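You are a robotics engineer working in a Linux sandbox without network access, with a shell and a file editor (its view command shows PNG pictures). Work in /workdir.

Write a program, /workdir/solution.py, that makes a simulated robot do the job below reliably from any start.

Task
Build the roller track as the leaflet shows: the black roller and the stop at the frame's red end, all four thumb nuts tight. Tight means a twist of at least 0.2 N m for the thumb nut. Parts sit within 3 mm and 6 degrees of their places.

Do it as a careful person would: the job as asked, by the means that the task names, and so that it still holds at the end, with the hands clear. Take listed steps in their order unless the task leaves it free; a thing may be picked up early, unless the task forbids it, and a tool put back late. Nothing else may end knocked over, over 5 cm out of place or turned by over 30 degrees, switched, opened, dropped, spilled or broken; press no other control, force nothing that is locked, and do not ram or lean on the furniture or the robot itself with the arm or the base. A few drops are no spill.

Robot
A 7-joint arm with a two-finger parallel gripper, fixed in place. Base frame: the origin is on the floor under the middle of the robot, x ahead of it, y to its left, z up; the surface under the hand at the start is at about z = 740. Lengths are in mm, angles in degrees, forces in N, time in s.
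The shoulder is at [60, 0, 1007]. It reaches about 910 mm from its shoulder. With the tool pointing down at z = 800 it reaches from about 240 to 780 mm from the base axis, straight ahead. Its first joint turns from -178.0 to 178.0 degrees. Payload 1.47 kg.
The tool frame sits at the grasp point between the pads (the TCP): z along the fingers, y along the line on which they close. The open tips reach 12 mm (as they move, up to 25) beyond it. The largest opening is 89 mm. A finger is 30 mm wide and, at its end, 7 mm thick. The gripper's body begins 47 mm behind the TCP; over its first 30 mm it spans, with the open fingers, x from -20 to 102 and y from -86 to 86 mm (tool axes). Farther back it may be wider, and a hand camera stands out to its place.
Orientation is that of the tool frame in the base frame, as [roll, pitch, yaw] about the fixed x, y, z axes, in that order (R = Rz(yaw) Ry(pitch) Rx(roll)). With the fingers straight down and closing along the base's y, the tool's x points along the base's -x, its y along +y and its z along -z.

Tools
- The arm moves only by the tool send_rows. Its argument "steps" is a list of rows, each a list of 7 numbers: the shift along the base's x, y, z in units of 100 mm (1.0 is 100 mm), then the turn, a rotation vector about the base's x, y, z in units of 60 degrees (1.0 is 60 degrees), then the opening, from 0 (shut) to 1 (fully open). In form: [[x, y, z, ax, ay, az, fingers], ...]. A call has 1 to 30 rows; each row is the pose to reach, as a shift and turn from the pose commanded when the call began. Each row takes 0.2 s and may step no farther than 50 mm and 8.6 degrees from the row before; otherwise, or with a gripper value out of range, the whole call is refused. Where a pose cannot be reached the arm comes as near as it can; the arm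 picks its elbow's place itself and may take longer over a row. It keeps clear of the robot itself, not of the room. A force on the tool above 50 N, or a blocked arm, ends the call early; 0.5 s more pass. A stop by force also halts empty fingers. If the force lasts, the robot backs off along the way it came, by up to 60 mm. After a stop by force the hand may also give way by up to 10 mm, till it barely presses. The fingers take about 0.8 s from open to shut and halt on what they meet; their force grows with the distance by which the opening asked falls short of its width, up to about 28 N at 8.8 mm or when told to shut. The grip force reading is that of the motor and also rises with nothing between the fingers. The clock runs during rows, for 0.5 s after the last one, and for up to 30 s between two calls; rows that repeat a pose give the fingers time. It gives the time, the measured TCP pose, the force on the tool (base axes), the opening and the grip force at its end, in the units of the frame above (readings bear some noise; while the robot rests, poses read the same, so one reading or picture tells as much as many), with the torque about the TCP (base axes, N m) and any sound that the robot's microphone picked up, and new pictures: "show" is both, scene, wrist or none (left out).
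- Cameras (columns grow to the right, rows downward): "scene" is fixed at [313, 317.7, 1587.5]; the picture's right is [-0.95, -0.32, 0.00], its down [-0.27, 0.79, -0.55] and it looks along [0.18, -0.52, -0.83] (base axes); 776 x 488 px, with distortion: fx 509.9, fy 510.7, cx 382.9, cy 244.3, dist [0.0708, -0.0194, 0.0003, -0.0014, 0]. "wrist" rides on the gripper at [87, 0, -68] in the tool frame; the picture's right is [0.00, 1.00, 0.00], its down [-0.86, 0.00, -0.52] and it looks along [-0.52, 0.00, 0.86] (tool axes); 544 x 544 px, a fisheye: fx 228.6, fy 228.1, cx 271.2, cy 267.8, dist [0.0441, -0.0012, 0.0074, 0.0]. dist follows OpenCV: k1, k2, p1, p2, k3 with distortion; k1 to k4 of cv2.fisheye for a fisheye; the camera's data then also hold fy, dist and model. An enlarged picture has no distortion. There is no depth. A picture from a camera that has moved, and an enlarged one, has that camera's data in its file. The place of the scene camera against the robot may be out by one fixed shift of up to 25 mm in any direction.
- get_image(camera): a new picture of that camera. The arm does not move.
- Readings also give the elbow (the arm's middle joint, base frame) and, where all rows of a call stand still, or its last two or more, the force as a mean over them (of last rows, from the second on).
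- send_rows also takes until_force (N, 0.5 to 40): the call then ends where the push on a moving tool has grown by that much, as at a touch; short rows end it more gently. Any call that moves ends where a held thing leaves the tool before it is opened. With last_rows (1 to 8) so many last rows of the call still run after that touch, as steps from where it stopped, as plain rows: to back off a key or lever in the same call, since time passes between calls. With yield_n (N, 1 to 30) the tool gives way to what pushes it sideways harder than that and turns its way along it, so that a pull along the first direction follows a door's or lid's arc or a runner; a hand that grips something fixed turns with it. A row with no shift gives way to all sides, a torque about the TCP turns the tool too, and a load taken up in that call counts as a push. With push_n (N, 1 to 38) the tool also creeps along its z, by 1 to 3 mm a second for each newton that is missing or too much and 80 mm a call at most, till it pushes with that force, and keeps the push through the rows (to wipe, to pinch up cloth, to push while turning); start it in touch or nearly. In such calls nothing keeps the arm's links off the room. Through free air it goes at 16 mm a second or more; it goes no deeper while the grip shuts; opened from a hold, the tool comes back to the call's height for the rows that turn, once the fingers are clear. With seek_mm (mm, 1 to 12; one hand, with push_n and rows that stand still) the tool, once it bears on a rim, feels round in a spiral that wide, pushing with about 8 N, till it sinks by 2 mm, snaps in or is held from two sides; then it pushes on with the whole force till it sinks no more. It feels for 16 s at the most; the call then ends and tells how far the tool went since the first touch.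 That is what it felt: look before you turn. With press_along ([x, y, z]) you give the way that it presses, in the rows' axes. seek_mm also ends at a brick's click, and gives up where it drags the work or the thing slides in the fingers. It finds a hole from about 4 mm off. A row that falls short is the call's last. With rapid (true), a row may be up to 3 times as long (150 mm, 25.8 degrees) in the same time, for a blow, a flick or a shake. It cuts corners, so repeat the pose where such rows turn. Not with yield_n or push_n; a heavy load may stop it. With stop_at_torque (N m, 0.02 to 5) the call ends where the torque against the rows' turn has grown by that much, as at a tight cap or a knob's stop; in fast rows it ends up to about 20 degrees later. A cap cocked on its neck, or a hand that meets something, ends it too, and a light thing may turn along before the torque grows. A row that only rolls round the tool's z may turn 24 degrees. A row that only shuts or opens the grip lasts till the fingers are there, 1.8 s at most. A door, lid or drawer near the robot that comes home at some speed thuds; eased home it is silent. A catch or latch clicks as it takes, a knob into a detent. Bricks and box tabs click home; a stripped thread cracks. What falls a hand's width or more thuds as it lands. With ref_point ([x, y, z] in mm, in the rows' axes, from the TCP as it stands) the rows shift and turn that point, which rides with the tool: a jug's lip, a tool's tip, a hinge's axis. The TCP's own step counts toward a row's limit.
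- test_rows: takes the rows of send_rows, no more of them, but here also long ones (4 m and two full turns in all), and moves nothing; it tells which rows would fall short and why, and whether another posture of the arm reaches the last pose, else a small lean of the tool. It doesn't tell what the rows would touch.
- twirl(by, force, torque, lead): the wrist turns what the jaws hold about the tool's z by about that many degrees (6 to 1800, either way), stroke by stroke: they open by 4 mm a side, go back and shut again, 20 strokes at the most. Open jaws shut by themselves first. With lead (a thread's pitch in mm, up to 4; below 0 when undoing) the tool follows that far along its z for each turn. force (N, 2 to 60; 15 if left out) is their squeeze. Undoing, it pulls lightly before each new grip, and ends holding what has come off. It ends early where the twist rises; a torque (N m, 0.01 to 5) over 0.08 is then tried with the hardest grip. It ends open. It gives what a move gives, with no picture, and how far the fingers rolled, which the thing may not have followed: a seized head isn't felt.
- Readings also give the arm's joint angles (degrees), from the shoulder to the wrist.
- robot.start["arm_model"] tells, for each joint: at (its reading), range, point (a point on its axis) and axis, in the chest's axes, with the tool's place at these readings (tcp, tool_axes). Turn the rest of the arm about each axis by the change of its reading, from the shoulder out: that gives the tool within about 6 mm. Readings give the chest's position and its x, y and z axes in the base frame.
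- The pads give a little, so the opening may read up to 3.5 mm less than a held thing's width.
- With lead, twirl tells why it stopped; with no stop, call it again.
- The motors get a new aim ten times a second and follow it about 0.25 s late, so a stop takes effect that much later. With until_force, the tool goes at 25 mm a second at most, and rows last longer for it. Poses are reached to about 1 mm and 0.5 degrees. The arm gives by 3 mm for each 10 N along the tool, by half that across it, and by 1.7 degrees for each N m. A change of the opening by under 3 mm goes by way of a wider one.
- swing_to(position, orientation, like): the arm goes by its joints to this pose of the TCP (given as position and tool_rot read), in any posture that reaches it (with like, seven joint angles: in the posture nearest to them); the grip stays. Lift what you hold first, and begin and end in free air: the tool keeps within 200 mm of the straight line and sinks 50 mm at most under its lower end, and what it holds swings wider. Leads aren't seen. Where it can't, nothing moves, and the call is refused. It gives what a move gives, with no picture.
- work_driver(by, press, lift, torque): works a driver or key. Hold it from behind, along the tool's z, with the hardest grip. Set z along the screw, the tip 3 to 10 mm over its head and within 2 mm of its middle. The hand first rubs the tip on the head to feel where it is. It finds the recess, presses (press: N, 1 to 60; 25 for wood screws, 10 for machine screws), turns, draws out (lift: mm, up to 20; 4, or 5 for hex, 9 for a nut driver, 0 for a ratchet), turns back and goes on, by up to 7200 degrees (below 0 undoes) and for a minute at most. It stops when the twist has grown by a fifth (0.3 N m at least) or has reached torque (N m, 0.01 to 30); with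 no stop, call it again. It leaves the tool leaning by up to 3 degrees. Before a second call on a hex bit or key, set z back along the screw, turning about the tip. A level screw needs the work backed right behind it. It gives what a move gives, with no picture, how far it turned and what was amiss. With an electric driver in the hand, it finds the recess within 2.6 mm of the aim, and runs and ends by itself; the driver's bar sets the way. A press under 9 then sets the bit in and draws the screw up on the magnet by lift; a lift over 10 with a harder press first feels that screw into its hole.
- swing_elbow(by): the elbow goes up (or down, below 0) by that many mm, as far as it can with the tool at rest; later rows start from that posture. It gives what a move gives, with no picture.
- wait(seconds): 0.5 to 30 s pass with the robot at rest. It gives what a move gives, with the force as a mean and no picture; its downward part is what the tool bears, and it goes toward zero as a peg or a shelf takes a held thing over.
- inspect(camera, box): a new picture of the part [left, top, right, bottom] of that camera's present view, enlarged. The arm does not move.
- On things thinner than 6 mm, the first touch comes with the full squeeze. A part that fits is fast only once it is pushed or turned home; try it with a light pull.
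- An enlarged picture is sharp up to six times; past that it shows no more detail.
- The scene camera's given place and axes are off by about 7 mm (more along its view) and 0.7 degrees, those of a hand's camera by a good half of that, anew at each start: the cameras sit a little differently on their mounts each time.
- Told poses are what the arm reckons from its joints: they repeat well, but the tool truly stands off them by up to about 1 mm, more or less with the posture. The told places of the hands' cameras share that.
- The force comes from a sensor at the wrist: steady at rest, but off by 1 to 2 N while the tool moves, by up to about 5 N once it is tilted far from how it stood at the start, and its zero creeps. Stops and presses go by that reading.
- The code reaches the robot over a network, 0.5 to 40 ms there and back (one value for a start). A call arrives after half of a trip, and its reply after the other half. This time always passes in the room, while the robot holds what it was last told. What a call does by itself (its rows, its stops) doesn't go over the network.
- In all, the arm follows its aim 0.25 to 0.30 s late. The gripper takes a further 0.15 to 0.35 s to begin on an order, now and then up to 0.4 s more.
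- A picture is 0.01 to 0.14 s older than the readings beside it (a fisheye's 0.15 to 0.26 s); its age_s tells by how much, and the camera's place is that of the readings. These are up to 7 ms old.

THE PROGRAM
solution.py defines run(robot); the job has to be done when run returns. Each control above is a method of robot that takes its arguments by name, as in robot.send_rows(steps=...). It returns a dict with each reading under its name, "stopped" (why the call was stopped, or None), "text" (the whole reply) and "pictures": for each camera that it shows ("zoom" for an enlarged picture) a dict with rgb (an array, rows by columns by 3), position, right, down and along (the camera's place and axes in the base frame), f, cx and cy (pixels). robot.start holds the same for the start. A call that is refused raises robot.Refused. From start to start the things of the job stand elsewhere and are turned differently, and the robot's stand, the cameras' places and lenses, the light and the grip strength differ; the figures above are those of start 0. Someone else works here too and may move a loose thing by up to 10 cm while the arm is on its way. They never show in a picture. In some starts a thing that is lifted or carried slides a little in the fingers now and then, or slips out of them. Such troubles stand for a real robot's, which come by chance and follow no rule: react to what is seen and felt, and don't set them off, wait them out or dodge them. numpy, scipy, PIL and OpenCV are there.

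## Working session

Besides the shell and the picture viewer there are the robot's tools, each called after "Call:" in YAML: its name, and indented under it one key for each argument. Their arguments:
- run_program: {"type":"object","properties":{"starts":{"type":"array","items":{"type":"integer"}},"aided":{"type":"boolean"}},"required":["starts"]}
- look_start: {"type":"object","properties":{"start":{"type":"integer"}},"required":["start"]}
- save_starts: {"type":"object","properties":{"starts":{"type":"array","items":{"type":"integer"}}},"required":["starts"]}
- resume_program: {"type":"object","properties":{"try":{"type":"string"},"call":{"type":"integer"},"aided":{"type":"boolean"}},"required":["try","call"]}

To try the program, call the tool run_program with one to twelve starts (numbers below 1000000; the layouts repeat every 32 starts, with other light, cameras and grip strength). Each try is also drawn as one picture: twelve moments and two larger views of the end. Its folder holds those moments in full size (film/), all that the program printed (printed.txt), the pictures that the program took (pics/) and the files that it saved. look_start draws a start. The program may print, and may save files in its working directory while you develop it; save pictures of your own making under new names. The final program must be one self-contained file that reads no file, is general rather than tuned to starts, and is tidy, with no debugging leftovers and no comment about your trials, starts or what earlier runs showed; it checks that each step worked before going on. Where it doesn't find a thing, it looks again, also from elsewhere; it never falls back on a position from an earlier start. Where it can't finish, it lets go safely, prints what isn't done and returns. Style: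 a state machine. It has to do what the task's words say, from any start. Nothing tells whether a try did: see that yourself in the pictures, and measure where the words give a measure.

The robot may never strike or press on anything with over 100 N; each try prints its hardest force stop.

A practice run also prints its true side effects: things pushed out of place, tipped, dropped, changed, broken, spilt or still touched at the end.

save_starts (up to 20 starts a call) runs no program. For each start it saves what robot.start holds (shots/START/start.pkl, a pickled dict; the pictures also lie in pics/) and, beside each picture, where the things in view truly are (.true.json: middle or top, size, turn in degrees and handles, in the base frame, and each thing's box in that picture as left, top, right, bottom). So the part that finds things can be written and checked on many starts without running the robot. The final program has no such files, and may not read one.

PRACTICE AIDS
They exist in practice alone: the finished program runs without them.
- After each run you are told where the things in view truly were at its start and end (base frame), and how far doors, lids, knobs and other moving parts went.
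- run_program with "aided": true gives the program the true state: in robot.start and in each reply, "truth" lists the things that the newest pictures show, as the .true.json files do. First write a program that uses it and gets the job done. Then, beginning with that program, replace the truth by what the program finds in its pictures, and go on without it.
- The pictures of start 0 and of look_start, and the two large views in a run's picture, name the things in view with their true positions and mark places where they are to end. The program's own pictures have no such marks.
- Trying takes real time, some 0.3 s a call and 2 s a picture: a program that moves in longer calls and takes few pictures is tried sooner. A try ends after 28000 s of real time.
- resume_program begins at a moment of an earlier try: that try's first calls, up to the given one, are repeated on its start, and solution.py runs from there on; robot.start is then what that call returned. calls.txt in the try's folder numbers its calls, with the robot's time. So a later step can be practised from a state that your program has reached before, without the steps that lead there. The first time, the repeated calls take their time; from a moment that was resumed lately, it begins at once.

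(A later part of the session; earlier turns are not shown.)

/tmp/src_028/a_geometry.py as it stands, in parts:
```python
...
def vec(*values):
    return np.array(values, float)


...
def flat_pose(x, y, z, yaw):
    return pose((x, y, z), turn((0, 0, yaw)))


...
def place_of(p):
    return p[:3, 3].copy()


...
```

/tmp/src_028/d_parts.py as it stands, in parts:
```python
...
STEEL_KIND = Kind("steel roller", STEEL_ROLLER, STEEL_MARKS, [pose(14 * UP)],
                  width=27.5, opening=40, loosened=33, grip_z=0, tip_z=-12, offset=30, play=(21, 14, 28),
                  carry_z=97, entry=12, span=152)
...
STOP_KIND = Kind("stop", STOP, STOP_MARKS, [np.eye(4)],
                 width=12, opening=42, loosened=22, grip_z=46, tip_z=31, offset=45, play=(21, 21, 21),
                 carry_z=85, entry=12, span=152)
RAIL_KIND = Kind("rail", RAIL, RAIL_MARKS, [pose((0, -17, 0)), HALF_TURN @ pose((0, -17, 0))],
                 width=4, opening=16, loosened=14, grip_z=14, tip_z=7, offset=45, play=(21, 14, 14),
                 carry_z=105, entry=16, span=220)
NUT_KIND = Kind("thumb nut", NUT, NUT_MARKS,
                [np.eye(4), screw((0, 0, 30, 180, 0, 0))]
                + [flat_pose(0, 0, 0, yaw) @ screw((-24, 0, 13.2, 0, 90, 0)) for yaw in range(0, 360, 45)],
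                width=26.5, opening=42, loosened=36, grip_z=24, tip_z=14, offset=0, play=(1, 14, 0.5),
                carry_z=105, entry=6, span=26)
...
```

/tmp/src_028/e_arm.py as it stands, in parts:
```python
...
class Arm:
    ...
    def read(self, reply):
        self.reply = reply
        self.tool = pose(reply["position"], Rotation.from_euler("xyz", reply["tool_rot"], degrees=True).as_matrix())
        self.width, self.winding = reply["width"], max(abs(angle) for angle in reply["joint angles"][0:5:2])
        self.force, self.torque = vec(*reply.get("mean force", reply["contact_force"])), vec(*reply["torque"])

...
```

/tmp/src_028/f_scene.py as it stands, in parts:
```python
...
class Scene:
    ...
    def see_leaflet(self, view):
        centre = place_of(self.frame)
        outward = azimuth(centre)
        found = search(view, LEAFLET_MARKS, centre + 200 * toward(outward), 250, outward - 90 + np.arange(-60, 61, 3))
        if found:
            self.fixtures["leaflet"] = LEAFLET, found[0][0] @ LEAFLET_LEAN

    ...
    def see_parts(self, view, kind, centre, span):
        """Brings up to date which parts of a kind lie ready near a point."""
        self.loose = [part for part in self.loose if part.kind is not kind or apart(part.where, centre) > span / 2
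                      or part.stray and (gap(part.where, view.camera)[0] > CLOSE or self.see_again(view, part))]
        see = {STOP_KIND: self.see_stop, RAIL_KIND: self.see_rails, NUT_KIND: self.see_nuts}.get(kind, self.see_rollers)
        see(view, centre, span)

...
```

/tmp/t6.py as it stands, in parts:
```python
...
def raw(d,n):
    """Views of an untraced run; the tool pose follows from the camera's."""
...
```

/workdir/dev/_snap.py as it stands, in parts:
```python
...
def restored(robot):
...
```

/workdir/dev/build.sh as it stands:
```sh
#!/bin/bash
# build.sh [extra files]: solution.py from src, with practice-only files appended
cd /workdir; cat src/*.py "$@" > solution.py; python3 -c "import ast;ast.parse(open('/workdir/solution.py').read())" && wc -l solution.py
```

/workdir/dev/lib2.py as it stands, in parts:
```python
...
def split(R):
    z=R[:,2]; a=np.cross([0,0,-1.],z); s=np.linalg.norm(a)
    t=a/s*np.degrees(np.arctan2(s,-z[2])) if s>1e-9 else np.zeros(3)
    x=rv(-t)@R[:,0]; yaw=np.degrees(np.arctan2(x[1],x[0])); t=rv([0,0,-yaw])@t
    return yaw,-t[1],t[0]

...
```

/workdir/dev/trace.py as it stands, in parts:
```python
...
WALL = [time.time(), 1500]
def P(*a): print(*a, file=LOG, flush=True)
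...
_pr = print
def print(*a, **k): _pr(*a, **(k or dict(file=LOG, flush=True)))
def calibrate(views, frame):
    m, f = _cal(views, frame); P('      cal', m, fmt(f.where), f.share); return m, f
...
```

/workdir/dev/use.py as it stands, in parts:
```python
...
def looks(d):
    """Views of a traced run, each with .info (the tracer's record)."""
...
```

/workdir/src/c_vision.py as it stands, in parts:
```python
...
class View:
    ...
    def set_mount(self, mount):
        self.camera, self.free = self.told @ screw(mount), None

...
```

```bash
cd /workdir; cat > /tmp/t15.py <<'EOF'
exec(open('/tmp/t6.py').read().split("if __name__")[0])
V=raw('028_start1021',8); views=V[1:6]
m,f=calibrate(views,flat_pose(625,258,740,-51)); print(m,f.share)
v=V[6]; v.set_mount(m); S=Scene(); S.frame=f.where; c=place_of(S.frame); S.see_leaflet(v)
for kind, span in ((STEEL_KIND, 360), (STOP_KIND, 640), (RAIL_KIND, 600), (NUT_KIND, 340)): S.see_parts(v,kind,c,span)
L=dict(n=128,truth=None,mount=m,table=vec(105,145,115),state='approach',step='stop in slot 8',held=None,frame=S.frame,fixtures={k:w for k,(_,w) in S.fixtures.items()},
  loose=[(p.kind.name,p.where,p.slot,None) for p in S.loose if p.slot is None],vacated=[],done=[k<7 for k in range(14)])
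os.makedirs('/workdir/runs/fake',exist_ok=True); pickle.dump([L],open('/workdir/runs/fake/looks.pkl','wb'))
EOF
python3 /tmp/t15.py; python3 dev/snap.py fake 0; sed -n 124,131p runs/028_start1021/calls.txt
cat > dev/x3.py <<'EOF'
WALL[1] = 400
WATCHDOG = 300
def run(robot):
    B = restored(robot)
    B.find_frame = B.approach; B.choose = lambda: None
    try: B.run()
    except Exception: P(traceback.format_exc()); _pr(traceback.format_exc()[-400:])
    P('END', B.arm.reply['time']); _pr('done', sum(s.done for s in B.steps))
EOF
dev/build.sh dev/trace.py dev/_snap.py dev/x3.py
```

```text
[ 4.21  0.81  2.98 -0.07  0.1   0.42] 0.8899581589958159
call 128 approach stop in slot 8
124 197.6 s send_rows
125 198.9 s send_rows
126 198.9 s get_image
127 200.5 s send_rows
128 200.5 s get_image
129 204.7 s send_rows
130 204.7 s get_image
131 207.2 s send_rows
1935 solution.py
```

Call:
resume_program:
  try: "028_start1021"
  call: 128

```text
start 1021: the program ran to its end; ended at 224 s after 16 calls; force stops 0; side effects: none; picture: runs/029_start1021/film.png
truly, at the start (base frame, mm): track frame middle [627.0, 256.0, 773.0], turned -51.0 degrees; steel roller middle [287.0, 380.0, 763.0], turned 41.0 degrees; steel roller middle [327.0, 415.0, 763.0], turned 41.0 degrees; steel roller middle [407.0, 484.0, 763.0], turned 41.0 degrees; steel roller middle [447.0, 519.0, 763.0], turned 41.0 degrees; steel roller middle [487.0, 554.0, 763.0], turned 41.0 degrees; steel roller middle [527.0, 589.0, 763.0], turned 41.0 degrees; brake roller middle [367.0, 450.0, 763.0], turned 41.0 degrees; end stop middle [916.0, -55.0, 774.0], turned -24.0 degrees; guide rail middle [745.0, 26.0, 750.0], turned 49.0 degrees; guide rail middle [809.0, -21.0, 750.0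], turned 46.0 degrees; thumb nut middle [403.0, 228.0, 755.0], turned 143.0 degrees; thumb nut middle [500.0, 87.0, 755.0], turned 63.0 degrees; thumb nut middle [433.0, 77.0, 755.0], turned -174.0 degrees; thumb nut middle [527.0, 46.0, 755.0], turned 49.0 degrees; roller rack middle [406.0, 484.0, 755.0], turned 41.0 degrees
truly, at the end (base frame, mm): track frame middle [627.0, 256.0, 773.0], turned -51.0 degrees; steel roller middle [557.0, 345.0, 781.0], turned -51.0 degrees; steel roller middle [584.0, 311.0, 781.0], turned -51.0 degrees; steel roller middle [529.0, 378.0, 781.0], turned -51.0 degrees; steel roller middle [611.0, 276.0, 781.0], turned -51.0 degrees; steel roller middle [639.0, 241.0, 781.0], turned -51.0 degrees; steel roller middle [666.0, 207.0, 781.0], turned -51.0 degrees; brake roller middle [694.0, 173.0, 781.0], turned -51.0 degrees; end stop middle [723.0, 138.0, 797.0], turned -51.0 degrees; guide rail middle [745.0, 26.0, 750.0], turned 49.0 degrees; guide rail middle [809.0, -21.0, 750.0], turned 46.0 degrees; thumb nut middle [403.0, 228.0, 755.0], turned 143.0 degrees; thumb nut middle [500.0, 87.0, 755.0], turned 63.0 degrees; thumb nut middle [433.0, 77.0, 755.0], turned -174.0 degrees; thumb nut middle [527.0, 46.0, 755.0], turned 49.0 degrees; stop holder middle [935.0, -64.0, 753.0], turned -25.0 degrees
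done 8
```

```bash
cd /workdir; d=$(ls -dt runs/*start1021* | head -1); echo $d; cat > dev/show.sh <<'EOF'
#!/bin/bash
sed -E 's/ q \[.*\] S/ S/; s/ e \[[^]]*\]//; s/ T \[[^]]*\]//; s/ +/ /g' $1/log.txt | grep -v "^ fit " | cut -c1-150
EOF
chmod +x dev/show.sh; dev/show.sh $d | head -50
```

```text
runs/029_start1021
== approach | stop in slot 8 
 #1 t204.1 n9 [870.6 -53.7 851.7] [ 66.3 10. -36. ] F [-0. 0.7 -0.4] w 41.6 0.0 S603 
 #2 LOOK 0
 parts 0.3s (918.4 -56.1 747.0 | 0.00 0.00 65.68)
== take | stop in slot 8 
 #3 t206.5 n1 [885.6 -59.5 831.8] [ 65.8 10. -36. ] F [ 0.2 0.4 -0.4] w 41.6 0.0 S619 
 #4 t208.7 n8 until_for=8 [904.9 -69.1 803.3] [ 65.7 9.9 -36. ] F [-0.5 0.6 0. ] w 41.6 0.0 S640 
 #5 t210.0 n1 [905. -68.8 804.6] [ 65.7 10. -36. ] F [-0.5 0.7 1. ] w 16.8 28.4 S640 
 #6 t211.3 n3 [889.1 -61.6 826.1] [ 65.8 9.9 -35.9] F [-0.2 0.5 -0.8] w 12.0 28.3 S623 
== align | stop in slot 8 held (-17.1 0.0 58.2 | 180.00 -10.00 0.00)
 #7 t213.9 n8 [708.7 128. 854.1] [38.5 9.9 0.2] F [ 0.4 -0.1 -0.8] w 12.0 27.7 S555 
 #8 LOOK 1
 held STOP q0.98 s60 (722.1 138.5 795.9 | 0.19 0.10 38.51) moved (-0.0 -0.4 0.0 | -0.00 -0.00 -0.03) 0.0s
== insert | stop in slot 8 held (-17.1 0.3 58.2 | -180.00 -10.00 0.03)
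 #9 t215.4 n2 [708.8 127.3 844.1] [38.5 9.9 0.2] F [ 0.4 -0. -0.5] w 12.0 27.8 S553 
 #10 t218.3 n13 yield_n=2 until_for=6.5 [708.8 127.4 827. ] [38.8 9.7 0.1] F [-1.1 0.5 0.4] w 12.0 27.8 S552 STOP stopped in row 13: the force on the 
== release | stop in slot 8 held (-17.1 0.3 58.2 | -180.00 -10.00 0.03)
 #11 t219.5 n1 [708.8 127.5 826.9] [38.8 9.7 -0. ] F [0. 0.3 0.2] w 21.6 0.0 S552 
== check | stop in slot 8 
 #12 t220.6 n3 [708.6 128. 888.1] [38.7 9.9 -0.1] F [ 0.2 -0.1 0.4] w 21.6 0.1 S560 
 #13 t221.9 n2 [668.1 178.6 887.5] [38.7 9.9 0. ] F [-0.1 0.1 0. ] w 21.6 0.1 S532 
 #14 LOOK 2
 #15 t223.5 n3 [750.2 77.2 888.5] [38.7 9.9 0. ] F [ 0.7 -0.2 0.2] w 21.6 0.0 S595 
 #16 LOOK 3
END 223.5
```

```bash
cd /workdir; ls; ls dev src; cat dev/build.sh; cat dev/x2.py; cat dev/x3.py; cat dev/snap.py
```

```text
dev
pics
runs
shots
solution.py
src
start0
v
dev:
_snap.py
build.sh
c.sh
drop.py
ed.py
evroll.py
exp.py
held.py
joints.py
layouts.py
lib0.py
lib1.py
lib2.py
mont.py
nuts.py
railerr.py
rect.py
seats.py
shares.py
show.sh
slips.py
snap.py
sum.py
t1.py
t2.py
trace.py
truth.py
twist.py
use.py
x.py
x2.py
x3.py

src:
a_geometry.py
b_shapes.py
c_vision.py
d_parts.py
e_arm.py
f_scene.py
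g_machine.py
#!/bin/bash
# build.sh [extra files]: solution.py from src, with practice-only files appended
cd /workdir; cat src/*.py "$@" > solution.py; python3 -c "import ast;ast.parse(open('/workdir/solution.py').read())" && wc -l solution.py

WALL[1] = 400
WATCHDOG = 300
def run(robot):
    B = restored(robot); S = B.scene
    S.loose = [p for p in S.loose if not p.stray]; S.emptied = {k for k in range(7) if S.racked[k] is None}
    B.last_seen = B.source = place_of(B.arm.tool); B.held = None
    B.find_frame = B.hunt; B.choose = lambda: None
    try: B.run()
    except Exception: P(traceback.format_exc()); _pr(traceback.format_exc()[-400:])
    P('END', B.arm.reply['time']); _pr('done', sum(s.done for s in B.steps))
WALL[1] = 400
WATCHDOG = 300
def run(robot):
    B = restored(robot)
    B.find_frame = B.approach; B.choose = lambda: None
    try: B.run()
    except Exception: P(traceback.format_exc()); _pr(traceback.format_exc()[-400:])
    P('END', B.arm.reply['time']); _pr('done', sum(s.done for s in B.steps))
# snap.py RUN LOOK -> dev/_snap.py : state of a traced run at a look, for resumed experiments
import sys,pickle,base64
L=pickle.load(open(f'/workdir/runs/{sys.argv[1]}/looks.pkl','rb'))[int(sys.argv[2])]
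L.pop('truth')
import numpy as np
def plain(x):
    if isinstance(x,np.ndarray): return {'__a':x.tolist()}
    if isinstance(x,dict): return {k:plain(v) for k,v in x.items()}
    if isinstance(x,(list,tuple)): return [plain(v) for v in x]
    if isinstance(x,np.generic): return x.item()
    return x
open('/workdir/dev/_snap.py','w').write('''
def _un(x):
    if isinstance(x, dict): return np.array(x['__a']) if '__a' in x else {k: _un(v) for k, v in x.items()}
    return [_un(v) for v in x] if isinstance(x, list) else x
SNAP = _un(%r)
def restored(robot):
    global B
    B = Builder(Spy(robot)); B.state = 'exp'; i = SNAP; S = B.scene
    B.arm.mount, B.arm.table, S.frame, B.held = i['mount'], i['table'], i['frame'], i['held']
    B.steps = leaflet_steps(np.sign(S.frame[:3, 1] @ (place_of(S.frame) - SHOULDER)))
    for s, d in zip(B.steps, i['done']):
        s.done = d
        if d: S.track = S.track.joined(s.kind.shape, shifted(s.seat, -6 * UP) if s.kind is NUT_KIND else s.seat, s.kind is RAIL_KIND)
    B.step = next((s for s in B.steps if s.name == i['step']), None)
    S.fixtures = {k: ({'leaflet': LEAFLET, 'rack': RACK, 'holder': HOLDER}[k], w) for k, w in i['fixtures'].items()}
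    K = {k.name: k for k in (STEEL_KIND, BLACK_KIND, STOP_KIND, RAIL_KIND, NUT_KIND)}
    S.loose = [Part(K[n], w, *s) for n, w, *s in i['loose']]; S.vacated = i.get('vacated', [])
    for p in S.loose:
        if p.slot is not None: S.racked[p.slot] = p.kind
    if B.held is not None: B.arm.opening = 0
    return B
''' % plain(L))
print('call',L['n'],L['state'],L['step'])
```

```bash
cd /workdir; cat src/g_machine.py
```

```text
# --------------------------------------------------------------------------------------
# The job, as a state machine. Each state is a method that returns the next state.
# --------------------------------------------------------------------------------------
FREE_Z = TABLE_Z + 140
TIGHT = 0.2
NUT_TRAVEL = 6.0
MOST_SETBACKS = 12


def overview(around, out):
    return tool_pose(SHOULDER * (1, 1, 0) + out * toward(around) + 1130 * UP, around, 25)


def crest(tool):
    """A high pose with the upper arm upright, where the arm can change its posture with the hand all but still."""
    around = azimuth(place_of(tool))
    yaw = around - np.clip(wrist_turn(tool), -120, 120)
    return tool_pose(SHOULDER * (1, 1, 0) + 470 * toward(around) + 1050 * UP, yaw)


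def close_view(point, side):
    """A pose from which the camera sees the table round a point, clear of the fingers; side is -1, 0 or 1."""
    yaw = azimuth(point) + 40 * side
    position = vec(*point[:2], FREE_Z + 10) - min(50, radius(point) - 250) * toward(yaw) + 30 * side * toward(yaw + 90)
    return drawn_in(tool_pose(position, yaw, np.interp(radius(point), (350, 650), (0, 25))))


class Builder:
    def __init__(self, robot):
        self.arm, self.scene = Arm(robot), Scene()
        self.steps, self.step = [], None
        self.setbacks = 0       # in this step
        self.misses = 0         # with this grip
        self.placed = False     # this step's part was let go on its seat
        self.last_seen = None   # where a missing part may be
        self.source = None      # where the last part was taken
        self.shunned = []       # grips that have failed in this step
        self.grip, self.held, self.goal, self.strokes = None, None, None, None

    def run(self):
        state = self.find_frame
        while state:
            try:
                state = state() if self.setbacks <= MOST_SETBACKS else self.finish()
            except (Setback, self.arm.robot.Refused) as setback:
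                print(f"Setback at {self.step.name if self.step else 'the start'}: {setback}.")
                self.setbacks += 1
                state = self.recover if self.setbacks <= MOST_SETBACKS + 2 else None

    # ---- Moves ----

    def move(self, poses, **options):
        if not self.arm.send(poses, **options):
            raise Setback(self.arm.reply["stopped"] or "the arm fell short")

    def glide(self, poses):
        """A move in free air that ends at rest."""
        try:
            self.move(poses, rest=2)
        finally:
            self.arm.settle()

    def rise(self, height):
        self.glide(straight(self.arm.aim, drawn_in(shifted(self.arm.aim, height * UP)), 25))

    def travel(self, goal):
        """Rises clear of things, goes across and comes down to a pose; joints near their ends are unwound first."""
        arm, points = self.arm, hand_points(self.arm.width)
        if self.held is not None:
            points = np.concatenate([points, apply(self.held, outline(self.step.kind.shape))])

        def raised(tool):
            if self.held is None:
                return drawn_in(shifted(tool, max(0, FREE_Z - tool[2, 3]) * UP))
            return drawn_in(shifted(tool, max(0, TABLE_Z + self.step.kind.carry_z - (tool @ self.held)[2, 3]) * UP))

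        def way_to(target):
            start, end = raised(arm.aim), raised(target)
            return straight(arm.aim, start) + route(start, end, points, self.tall()) + straight(end, target)

        distance, angle = gap(arm.aim, goal)
        if distance < 15 and angle < 10 and arm.winding < 170:
            return self.glide(straight(arm.aim, goal))
        if arm.winding > 135:
            arm.send(way_to(crest(arm.aim)), rest=1)
            arm.swing(crest(goal))
        return self.glide(way_to(goal))

    def tall(self):
        return [thing for name, thing in self.scene.fixtures.items() if name == "leaflet"]

    def holding(self, slack=0.0):
        return self.held is not None and -2.5 < self.arm.width - self.step.kind.width < 5 + slack

    # ---- States: finding things ----

    def find_frame(self):
        arm = self.arm
        arm.line(drawn_in(shifted(arm.aim, max(0, 1110 - arm.aim[2, 3]) * UP)))
        start = azimuth(place_of(arm.tool))
        for around in sorted((-60, -25, 10, 45, 80), key=lambda angle: abs(angle - start / 2)):
            arm.swing(overview(around, 400))
            arm.send([arm.aim], rest=1)
            found = search(arm.look(), FRAME_MARKS, SHOULDER + 550 * toward(around), 450, ALL_YAWS)
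            if found and found[0][1] > 0.7:
                self.scene.frame = found[0][0]
                return self.calibrate
        raise Setback("the frame was not found")

    def calibrate(self):
        """Looks at the frame from several sides, to learn where the camera truly sits on the hand."""
        arm, frame, views = self.arm, self.scene.frame, []
        if frame[:3, 1] @ (place_of(frame) - SHOULDER) < 0:
            frame = frame @ HALF_TURN
        for x, y, z, yaw, pitch in ((0, -40, 200, 90, 25), (-60, -40, 160, 170, 0), (-130, 0, 150, 90, 0),
                                    (130, 0, 150, 90, 0), (60, -40, 160, 10, 0)):
            self.travel(drawn_in(frame @ tool_pose((x, y, z), yaw, pitch)))
            views.append(arm.look())
        lengthwise = [pose((x, 0, 0)) for x in range(-40, 41, 20)]
        guesses = candidates(views[0], FRAME_MARKS, place_of(frame), 130, 1, lengthwise)
        if not guesses:
            raise Setback("the frame is not to be seen")
        found = max((calibrate(views, guess)[1] for guess in guesses), key=lambda found: found.support)
        plain, red = sorted((found.where @ way for way in EITHER_WAY), key=lambda where: redness(views, where))
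        mount, found = calibrate(views, red)
        if found.share < 0.6:
            raise Setback("the views of the frame don't agree")
        if redness(views, red) < 2 * redness(views, plain) + 4:
            raise Setback("the frame's red end can't be told from the other")
        arm.mount, self.scene.frame, self.setbacks = mount, found.where, 0
        self.steps = leaflet_steps(np.sign(found.where[:3, 1] @ (place_of(found.where) - SHOULDER)))
        return self.survey

    def survey(self):
        """Takes in the whole table from above."""
        scene, centre = self.scene, place_of(self.scene.frame)
        self.travel(overview(azimuth(centre), radius(centre) - 90))
        view = self.arm.look()
        scene.see_frame(view)
        scene.see_leaflet(view)
        for kind, span in ((STEEL_KIND, 360), (STOP_KIND, 640), (RAIL_KIND, 600), (NUT_KIND, 340)):
            scene.see_parts(view, kind, centre, span)
        return self.choose

    def choose(self):
        self.step = next((step for step in self.steps if not step.done), None)
        self.setbacks, self.placed, self.last_seen, self.shunned = 0, False, None, []
        return self.approach if self.step else self.finish

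    def hunt(self):
        """Looks for missing parts along the way that they were carried, and then all over the table."""
        scene, kind, centre = self.scene, self.step.kind, place_of(self.scene.frame)
        wanted = sum(step.kind is kind and not step.done for step in self.steps)
        spots, visited = [spot for spot in (self.last_seen, centre, self.source) if spot is not None], []
        areas = [(float(np.clip(azimuth(centre) + aside, -110, 110)), out)
                 for aside, out in product((0, 35, -35, 70, -70), (330, 560))]
        while spots or areas:
            if spots:
                visited.append(spots.pop(0))
                lookout, spot, span = close_view(visited[-1], (self.setbacks + len(visited)) % 3 - 1), visited[-1], 200
            else:
                around, out = areas.pop(0)
                lookout, spot, span = overview(around, out), SHOULDER + (out + 30) * toward(around), 300
            self.travel(lookout)
            view = self.arm.look()
            scene.see_frame(view, needed=False)
            scene.see_parts(view, kind, spot, span)
            if len(scene.parts(kind)) >= wanted and self.plan_grip():
                return self.approach
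            glimpse = scene.see_strays(view, kind, spot, span, visited + spots)
            if glimpse is not None and len(visited) < 8:
                spots.insert(0, glimpse)
            if not spots and self.plan_grip():
                return self.approach
        self.setbacks += 4
        raise Setback("no such part was found within reach")

    # ---- States: bringing a part to its seat ----

    def plan_grip(self, aimed_at=None):
        """The best grip on a part for this step, or None. The one already gone for comes first, then fallen ones."""
        scene, step = self.scene, self.step

        def rank(part):
            return aimed_at is None or apart(part.where, aimed_at) > 25, not part.stray, radius(place_of(part.where))

        for part in sorted(scene.parts(step.kind), key=rank):
            if part.kind is NUT_KIND and tilt_of(part.where) > 25:
                grip = righting_grip(part, scene.free_spots(part), scene.things(part), self.shunned)
            else:
                grip = best_grip(part, scene.frame @ step.seat, scene.things(part), scene.standing(), self.shunned)
            if not grip and part.stray and part.kind in ROLLER_KINDS:
                grip = rolling_touch(part, scene.things(part), self.shunned)
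            if grip:
                return grip
        return None

    def approach(self):
        """Goes over the part and looks, until the hand stands where the picture says it should."""
        arm, scene, kind = self.arm, self.scene, self.step.kind
        arm.opening = kind.opening
        self.grip = self.plan_grip()
        for _ in range(5):
            if not self.grip:
                raise Setback("no part is in sight that the hand can take")
            over, spot = self.grip.over(), place_of(self.grip.part.where)
            self.travel(over)
            view, count = arm.look(), len(scene.parts(kind))
            scene.see_parts(view, kind, spot, 130)
            if len(scene.parts(kind)) < count:
                scene.see_strays(view, kind, spot, 110)
            self.grip, self.last_seen = self.plan_grip(spot), spot
            if self.grip and max(gap(over, self.grip.over())) < 20:
                return self.roll_out if self.grip.held is None else self.take
        raise Setback("the part doesn't stay in one place")

    def take(self):
        """Grips the part and lifts it. One that is taken at a slant lies flat on the pads only once it is up."""
        arm, grip = self.arm, self.grip
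        self.glide(straight(arm.aim, shifted(grip.pick, 36 * grip.up)))
        self.shunned.append(grip.pick)
        arm.line(grip.pick, 5, until_force=8)
        if gap(arm.tool, grip.pick)[0] > 4:
            raise Setback("the fingers met something on the way to the part")
        arm.grip(0)
        self.held, self.misses, self.source = grip.held, 0, place_of(grip.pick)
        self.scene.taken(grip.part)
        if not self.holding(slack=18 * abs(grip.pick[:3, 1] @ grip.part.where[:3, 2])):
            raise Setback("the fingers didn't close on the part")
        self.move(straight(arm.aim, shifted(grip.pick, 30 * grip.up), 10))
        if not self.holding():
            arm.line(grip.pick, 5, until_force=4)
            raise Setback("the part doesn't settle in the fingers")
        return self.align if grip.rest is None else self.put_down

    def see_held(self, view):
        """Measures how the part sits in the fingers."""
        kind = self.step.kind
        found = fit_held(view, kind.shape, self.arm.tool @ self.grip.held, kind.play)
        if not self.holding() or found.share < {NUT_KIND: 0.45, STEEL_KIND: 0.55}.get(kind, 0.72):
            raise Setback("the part is not to be seen in the fingers")
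        self.held = inverse(self.arm.tool) @ found.where
        return kind.shape, found.where

    def align(self):
        """Carries the part to its seat, and measures it and the frame in one picture."""
        def aim_at(frame):
            seat = frame @ self.step.seat
            self.goal = seat @ flat_pose(0, 0, 0, self.grip.turn) @ inverse(self.held)
            if not reachable(self.goal, -3) or seatable(kind, self.goal, self.scene.standing()) < -2:
                raise Setback("the hand can't bring the part to its seat as it holds it")
            return drawn_in(shifted(self.goal, seat[:3, :3] @ self.step.lookout + 12 * self.misses * UP))

        kind = self.step.kind
        hover = aim_at(self.scene.frame)
        for _ in range(4):
            self.travel(hover)
            view = self.arm.look()
            hover = aim_at(self.scene.see_frame(view, [self.see_held(view)]))
            distance, angle = gap(self.arm.aim, hover)
            if distance < 4 and angle < 2.5:
                return self.insert
        raise Setback("the part doesn't come to rest over its seat")

    def lower(self, force):
        """Presses the part down, giving way sideways to slopes; tells how far over its seat it bears."""
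        arm, beyond = self.arm, 5 if self.step.kind is NUT_KIND else 9
        touched = arm.press(pose((*arm.aim[:2, 3], self.goal[2, 3] - beyond), self.goal[:3, :3]), force)
        if not self.holding():
            raise Setback("the part left the fingers")
        if not touched:
            raise Setback("the part doesn't meet its seat")
        return arm.tool[2, 3] - self.goal[2, 3]

    def insert(self):
        arm, kind, goal = self.arm, self.step.kind, self.goal
        above = drawn_in(shifted(goal, self.step.lookout[2] * UP))
        self.glide(straight(arm.aim, above) + straight(above, shifted(goal, (kind.entry + 4) * UP)))
        leeway = 2.8 if kind in (NUT_KIND, RAIL_KIND) else 4.5
        if self.lower(6.5) < leeway or self.lower(11) < leeway:
            return self.release
        if kind in (NUT_KIND, RAIL_KIND):
            return self.feel
        raise Setback("the part doesn't go onto its seat")

    def feel(self):
        """Feels for the studs. A rail that one stud has taken is swayed about it until the other does too."""
        arm = self.arm
        if self.step.kind is NUT_KIND:
            arm.seek()
            if not -4 < self.lower(6.5) < 2.8 or apart(arm.tool, place_of(self.goal)) > 5:
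                raise Setback("the nut doesn't go onto its stud")
            return self.release
        if arm.tool[2, 3] - self.goal[2, 3] > 11.5:
            arm.seek()
        height, middle = self.lower(8), place_of(arm.aim)
        for aside in (1.5, -1.5, 3, -3):
            if height > 2.8:
                arm.line(pose(middle + aside * arm.aim[:3, 1] - UP, self.goal[:3, :3]), 1.0, until_force=8)
                height = self.lower(8)
        if height > 4.5:
            raise Setback("the rail doesn't go over its studs")
        return self.release

    def release(self):
        self.arm.grip(self.step.kind.loosened)
        self.held, self.placed = None, True
        return self.check

    def check(self):
        """Steps back and aside, and sees whether the part sits where the leaflet has it."""
        arm, scene, step = self.arm, self.scene, self.step
        above = drawn_in(shifted(self.goal, 60 * UP))
        inward = above[:3, 1] * np.copysign(1, above[:3, 1] @ (place_of(scene.frame) - place_of(above)))
        back = -50 * toward(tool_angles(above)[0]) * (step.kind in ROLLER_KINDS)
        self.move(straight(arm.aim, above, 25))
        views = []
        for aside in (0, 60) if step.kind in (NUT_KIND, RAIL_KIND) else (65, -65):
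            self.glide(straight(arm.aim, drawn_in(shifted(above, aside * inward + back))))
            views.append(arm.look())
        if scene.see_seated(views, step.kind, step.seat):
            return self.screw_on if step.kind is NUT_KIND else self.tick_off
        self.placed, self.last_seen = False, place_of(scene.frame @ step.seat)
        raise Setback("the part doesn't sit in its place")

    def tick_off(self):
        step = self.step
        seat = shifted(step.seat, -NUT_TRAVEL * UP) if step.kind is NUT_KIND else step.seat
        self.scene.track = self.scene.track.joined(step.kind.shape, seat, step.kind is RAIL_KIND)
        step.done = True
        return self.choose

    # ---- States: the thumb nuts ----

    def stroke(self, first, last, lift=0.0, side=0.0, step=20.0):
        """Poses that turn the hand about the stud from one yaw to another."""
        yaws = np.linspace(first, last, int(abs(first - last) / step) + 2)[1:]
        return [shifted(self.strokes.pose(yaw), lift * UP + side * toward(yaw + 90)) for yaw in yaws]

    def wind_back(self, to):
        """Lets go of the nut and turns the open hand back."""
        now = self.strokes.yaw(self.arm.aim)
        self.arm.grip(NUT_KIND.loosened)
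        self.move(self.stroke(now, to, 2) + self.stroke(to, to, 0.8), rest=1, rapid=True)

    def twist(self):
        """The torque about the stud's axis that the hand feels."""
        arm = self.arm
        return arm.torque[2] + np.cross(place_of(arm.tool) - self.strokes.centre, arm.force)[2] / 1000

    def screw_on(self):
        """Runs the nut down stroke by stroke until it bears on the rail."""
        arm = self.arm
        strokes = self.strokes = plan_strokes(place_of(self.scene.frame @ self.step.seat), self.tall())
        if not strokes:
            raise Setback("the nut is out of reach")
        self.travel(drawn_in(shifted(strokes.pose(strokes.first), 30 * UP)))
        self.move(straight(arm.aim, shifted(strokes.pose(strokes.first), 0.8 * UP), 5), until_force=8)
        turned = 0
        while turned < 3600:
            idle = arm.force
            arm.grip(0)
            if abs(arm.width - NUT_KIND.width) > 2.5:
                raise Setback("the nut is not on its stud")
            strokes.centre = strokes.centre + 0.07 * (arm.force - idle) * (1, 1, 0)
            free = arm.send(self.stroke(strokes.first, strokes.last), rapid=True, stop_at_torque=0.12)
            turned += max(strokes.first - strokes.yaw(arm.tool), 60)
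            self.wind_back(strokes.first)
            if not free and turned > 1800:
                return self.tighten
        raise Setback("the nut doesn't come to bear")

    def tighten(self):
        """Turns on in short steps, leaning on one pad for more friction, until the pads slip on the nut."""
        arm, strokes, best = self.arm, self.strokes, 0.0
        for _ in range(4):
            idle = self.twist()
            arm.grip(0)
            for goal in self.stroke(strokes.first, strokes.first - 60, 0, 1.5, 8):
                arm.send([goal])
                best = max(best, self.twist() - idle)
            self.wind_back(strokes.first)
            if best > 1.4 * TIGHT:
                break
        if best < 1.1 * TIGHT:
            raise Setback(f"the nut took only {best:.2f} N m")
        self.rise(30)
        return self.tick_off

    # ---- States: when something went wrong, and the end ----

    def recover(self):
        """Draws back, and goes on from what the hand holds and what stands on the seat."""
        arm = self.arm
        if self.holding():
            self.misses += 1
            if arm.ease_up(22):
                return self.align if self.misses < 3 and self.grip.rest is None else self.put_down
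            self.placed = self.holding() and gap(arm.tool @ self.held, self.scene.frame @ self.step.seat)[0] < 15
        if self.held is not None or self.last_seen is None:
            self.held, self.last_seen = None, place_of(arm.tool)
        arm.grip(self.step.kind.loosened if self.step else FULL_OPENING)
        arm.line(drawn_in(shifted(arm.aim, min(50, max(0, 1000 - arm.aim[2, 3])) * UP)), 20, rest=2)
        arm.settle()
        if not self.step:
            return self.find_frame
        return self.check if self.placed else self.hunt

    def roll_out(self):
        """Rolls a fallen roller clear of what it lies against, with a light touch of the shut fingers."""
        arm, grip = self.arm, self.grip
        self.shunned.append(grip.pick)
        arm.grip(0)
        self.glide(straight(arm.aim, shifted(grip.pick, 30 * grip.up), 25))
        self.glide(straight(arm.aim, shifted(grip.pick, 10 * grip.up), 10))
        arm.line(shifted(grip.pick, -6 * grip.up), 2, until_force=3)
        arm.stroke(place_of(grip.rest) - place_of(grip.pick), 5)
        self.glide(straight(arm.aim, drawn_in(shifted(arm.aim, 45 * grip.up)), 15))
        self.scene.loose.remove(grip.part)
        self.setbacks += 1
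        return self.hunt

    def put_down(self):
        """Stands a fallen nut up, or takes a part that is badly held back to where it lay."""
        arm, grip = self.arm, self.grip
        slide = place_of(grip.pick @ grip.held) - place_of(grip.pick @ self.held)
        goal = shifted(grip.pick, slide) if grip.rest is None else grip.rest
        self.travel(drawn_in(shifted(goal, 34 * grip.up)))
        self.glide(straight(arm.aim, shifted(goal, 14 * grip.up)))
        arm.press(shifted(goal, -4 * grip.up), 4)
        self.last_seen = place_of(arm.tool @ self.held)
        arm.grip(self.step.kind.opening)
        self.held, self.setbacks = None, self.setbacks + 1
        self.glide(straight(arm.aim, drawn_in(shifted(arm.aim, 45 * grip.up)), 15))
        return self.hunt

    def finish(self):
        """Sets down what the hand may still hold, draws it clear and tells what is left undone."""
        arm = self.arm
        if self.holding():
            arm.press(shifted(arm.aim, (TABLE_Z - arm.aim[2, 3]) * UP), 5)
        if self.step:
            arm.grip(self.step.kind.opening)
        self.held = None
        arm.line(drawn_in(shifted(arm.aim, max(0, 1060 - arm.aim[2, 3]) * UP)), 25)
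        for name in [step.name for step in self.steps if not step.done] if self.steps else ["the whole track"]:
            print(f"Not done: {name}.")
        return None


def run(robot):
    Builder(robot).run()
```

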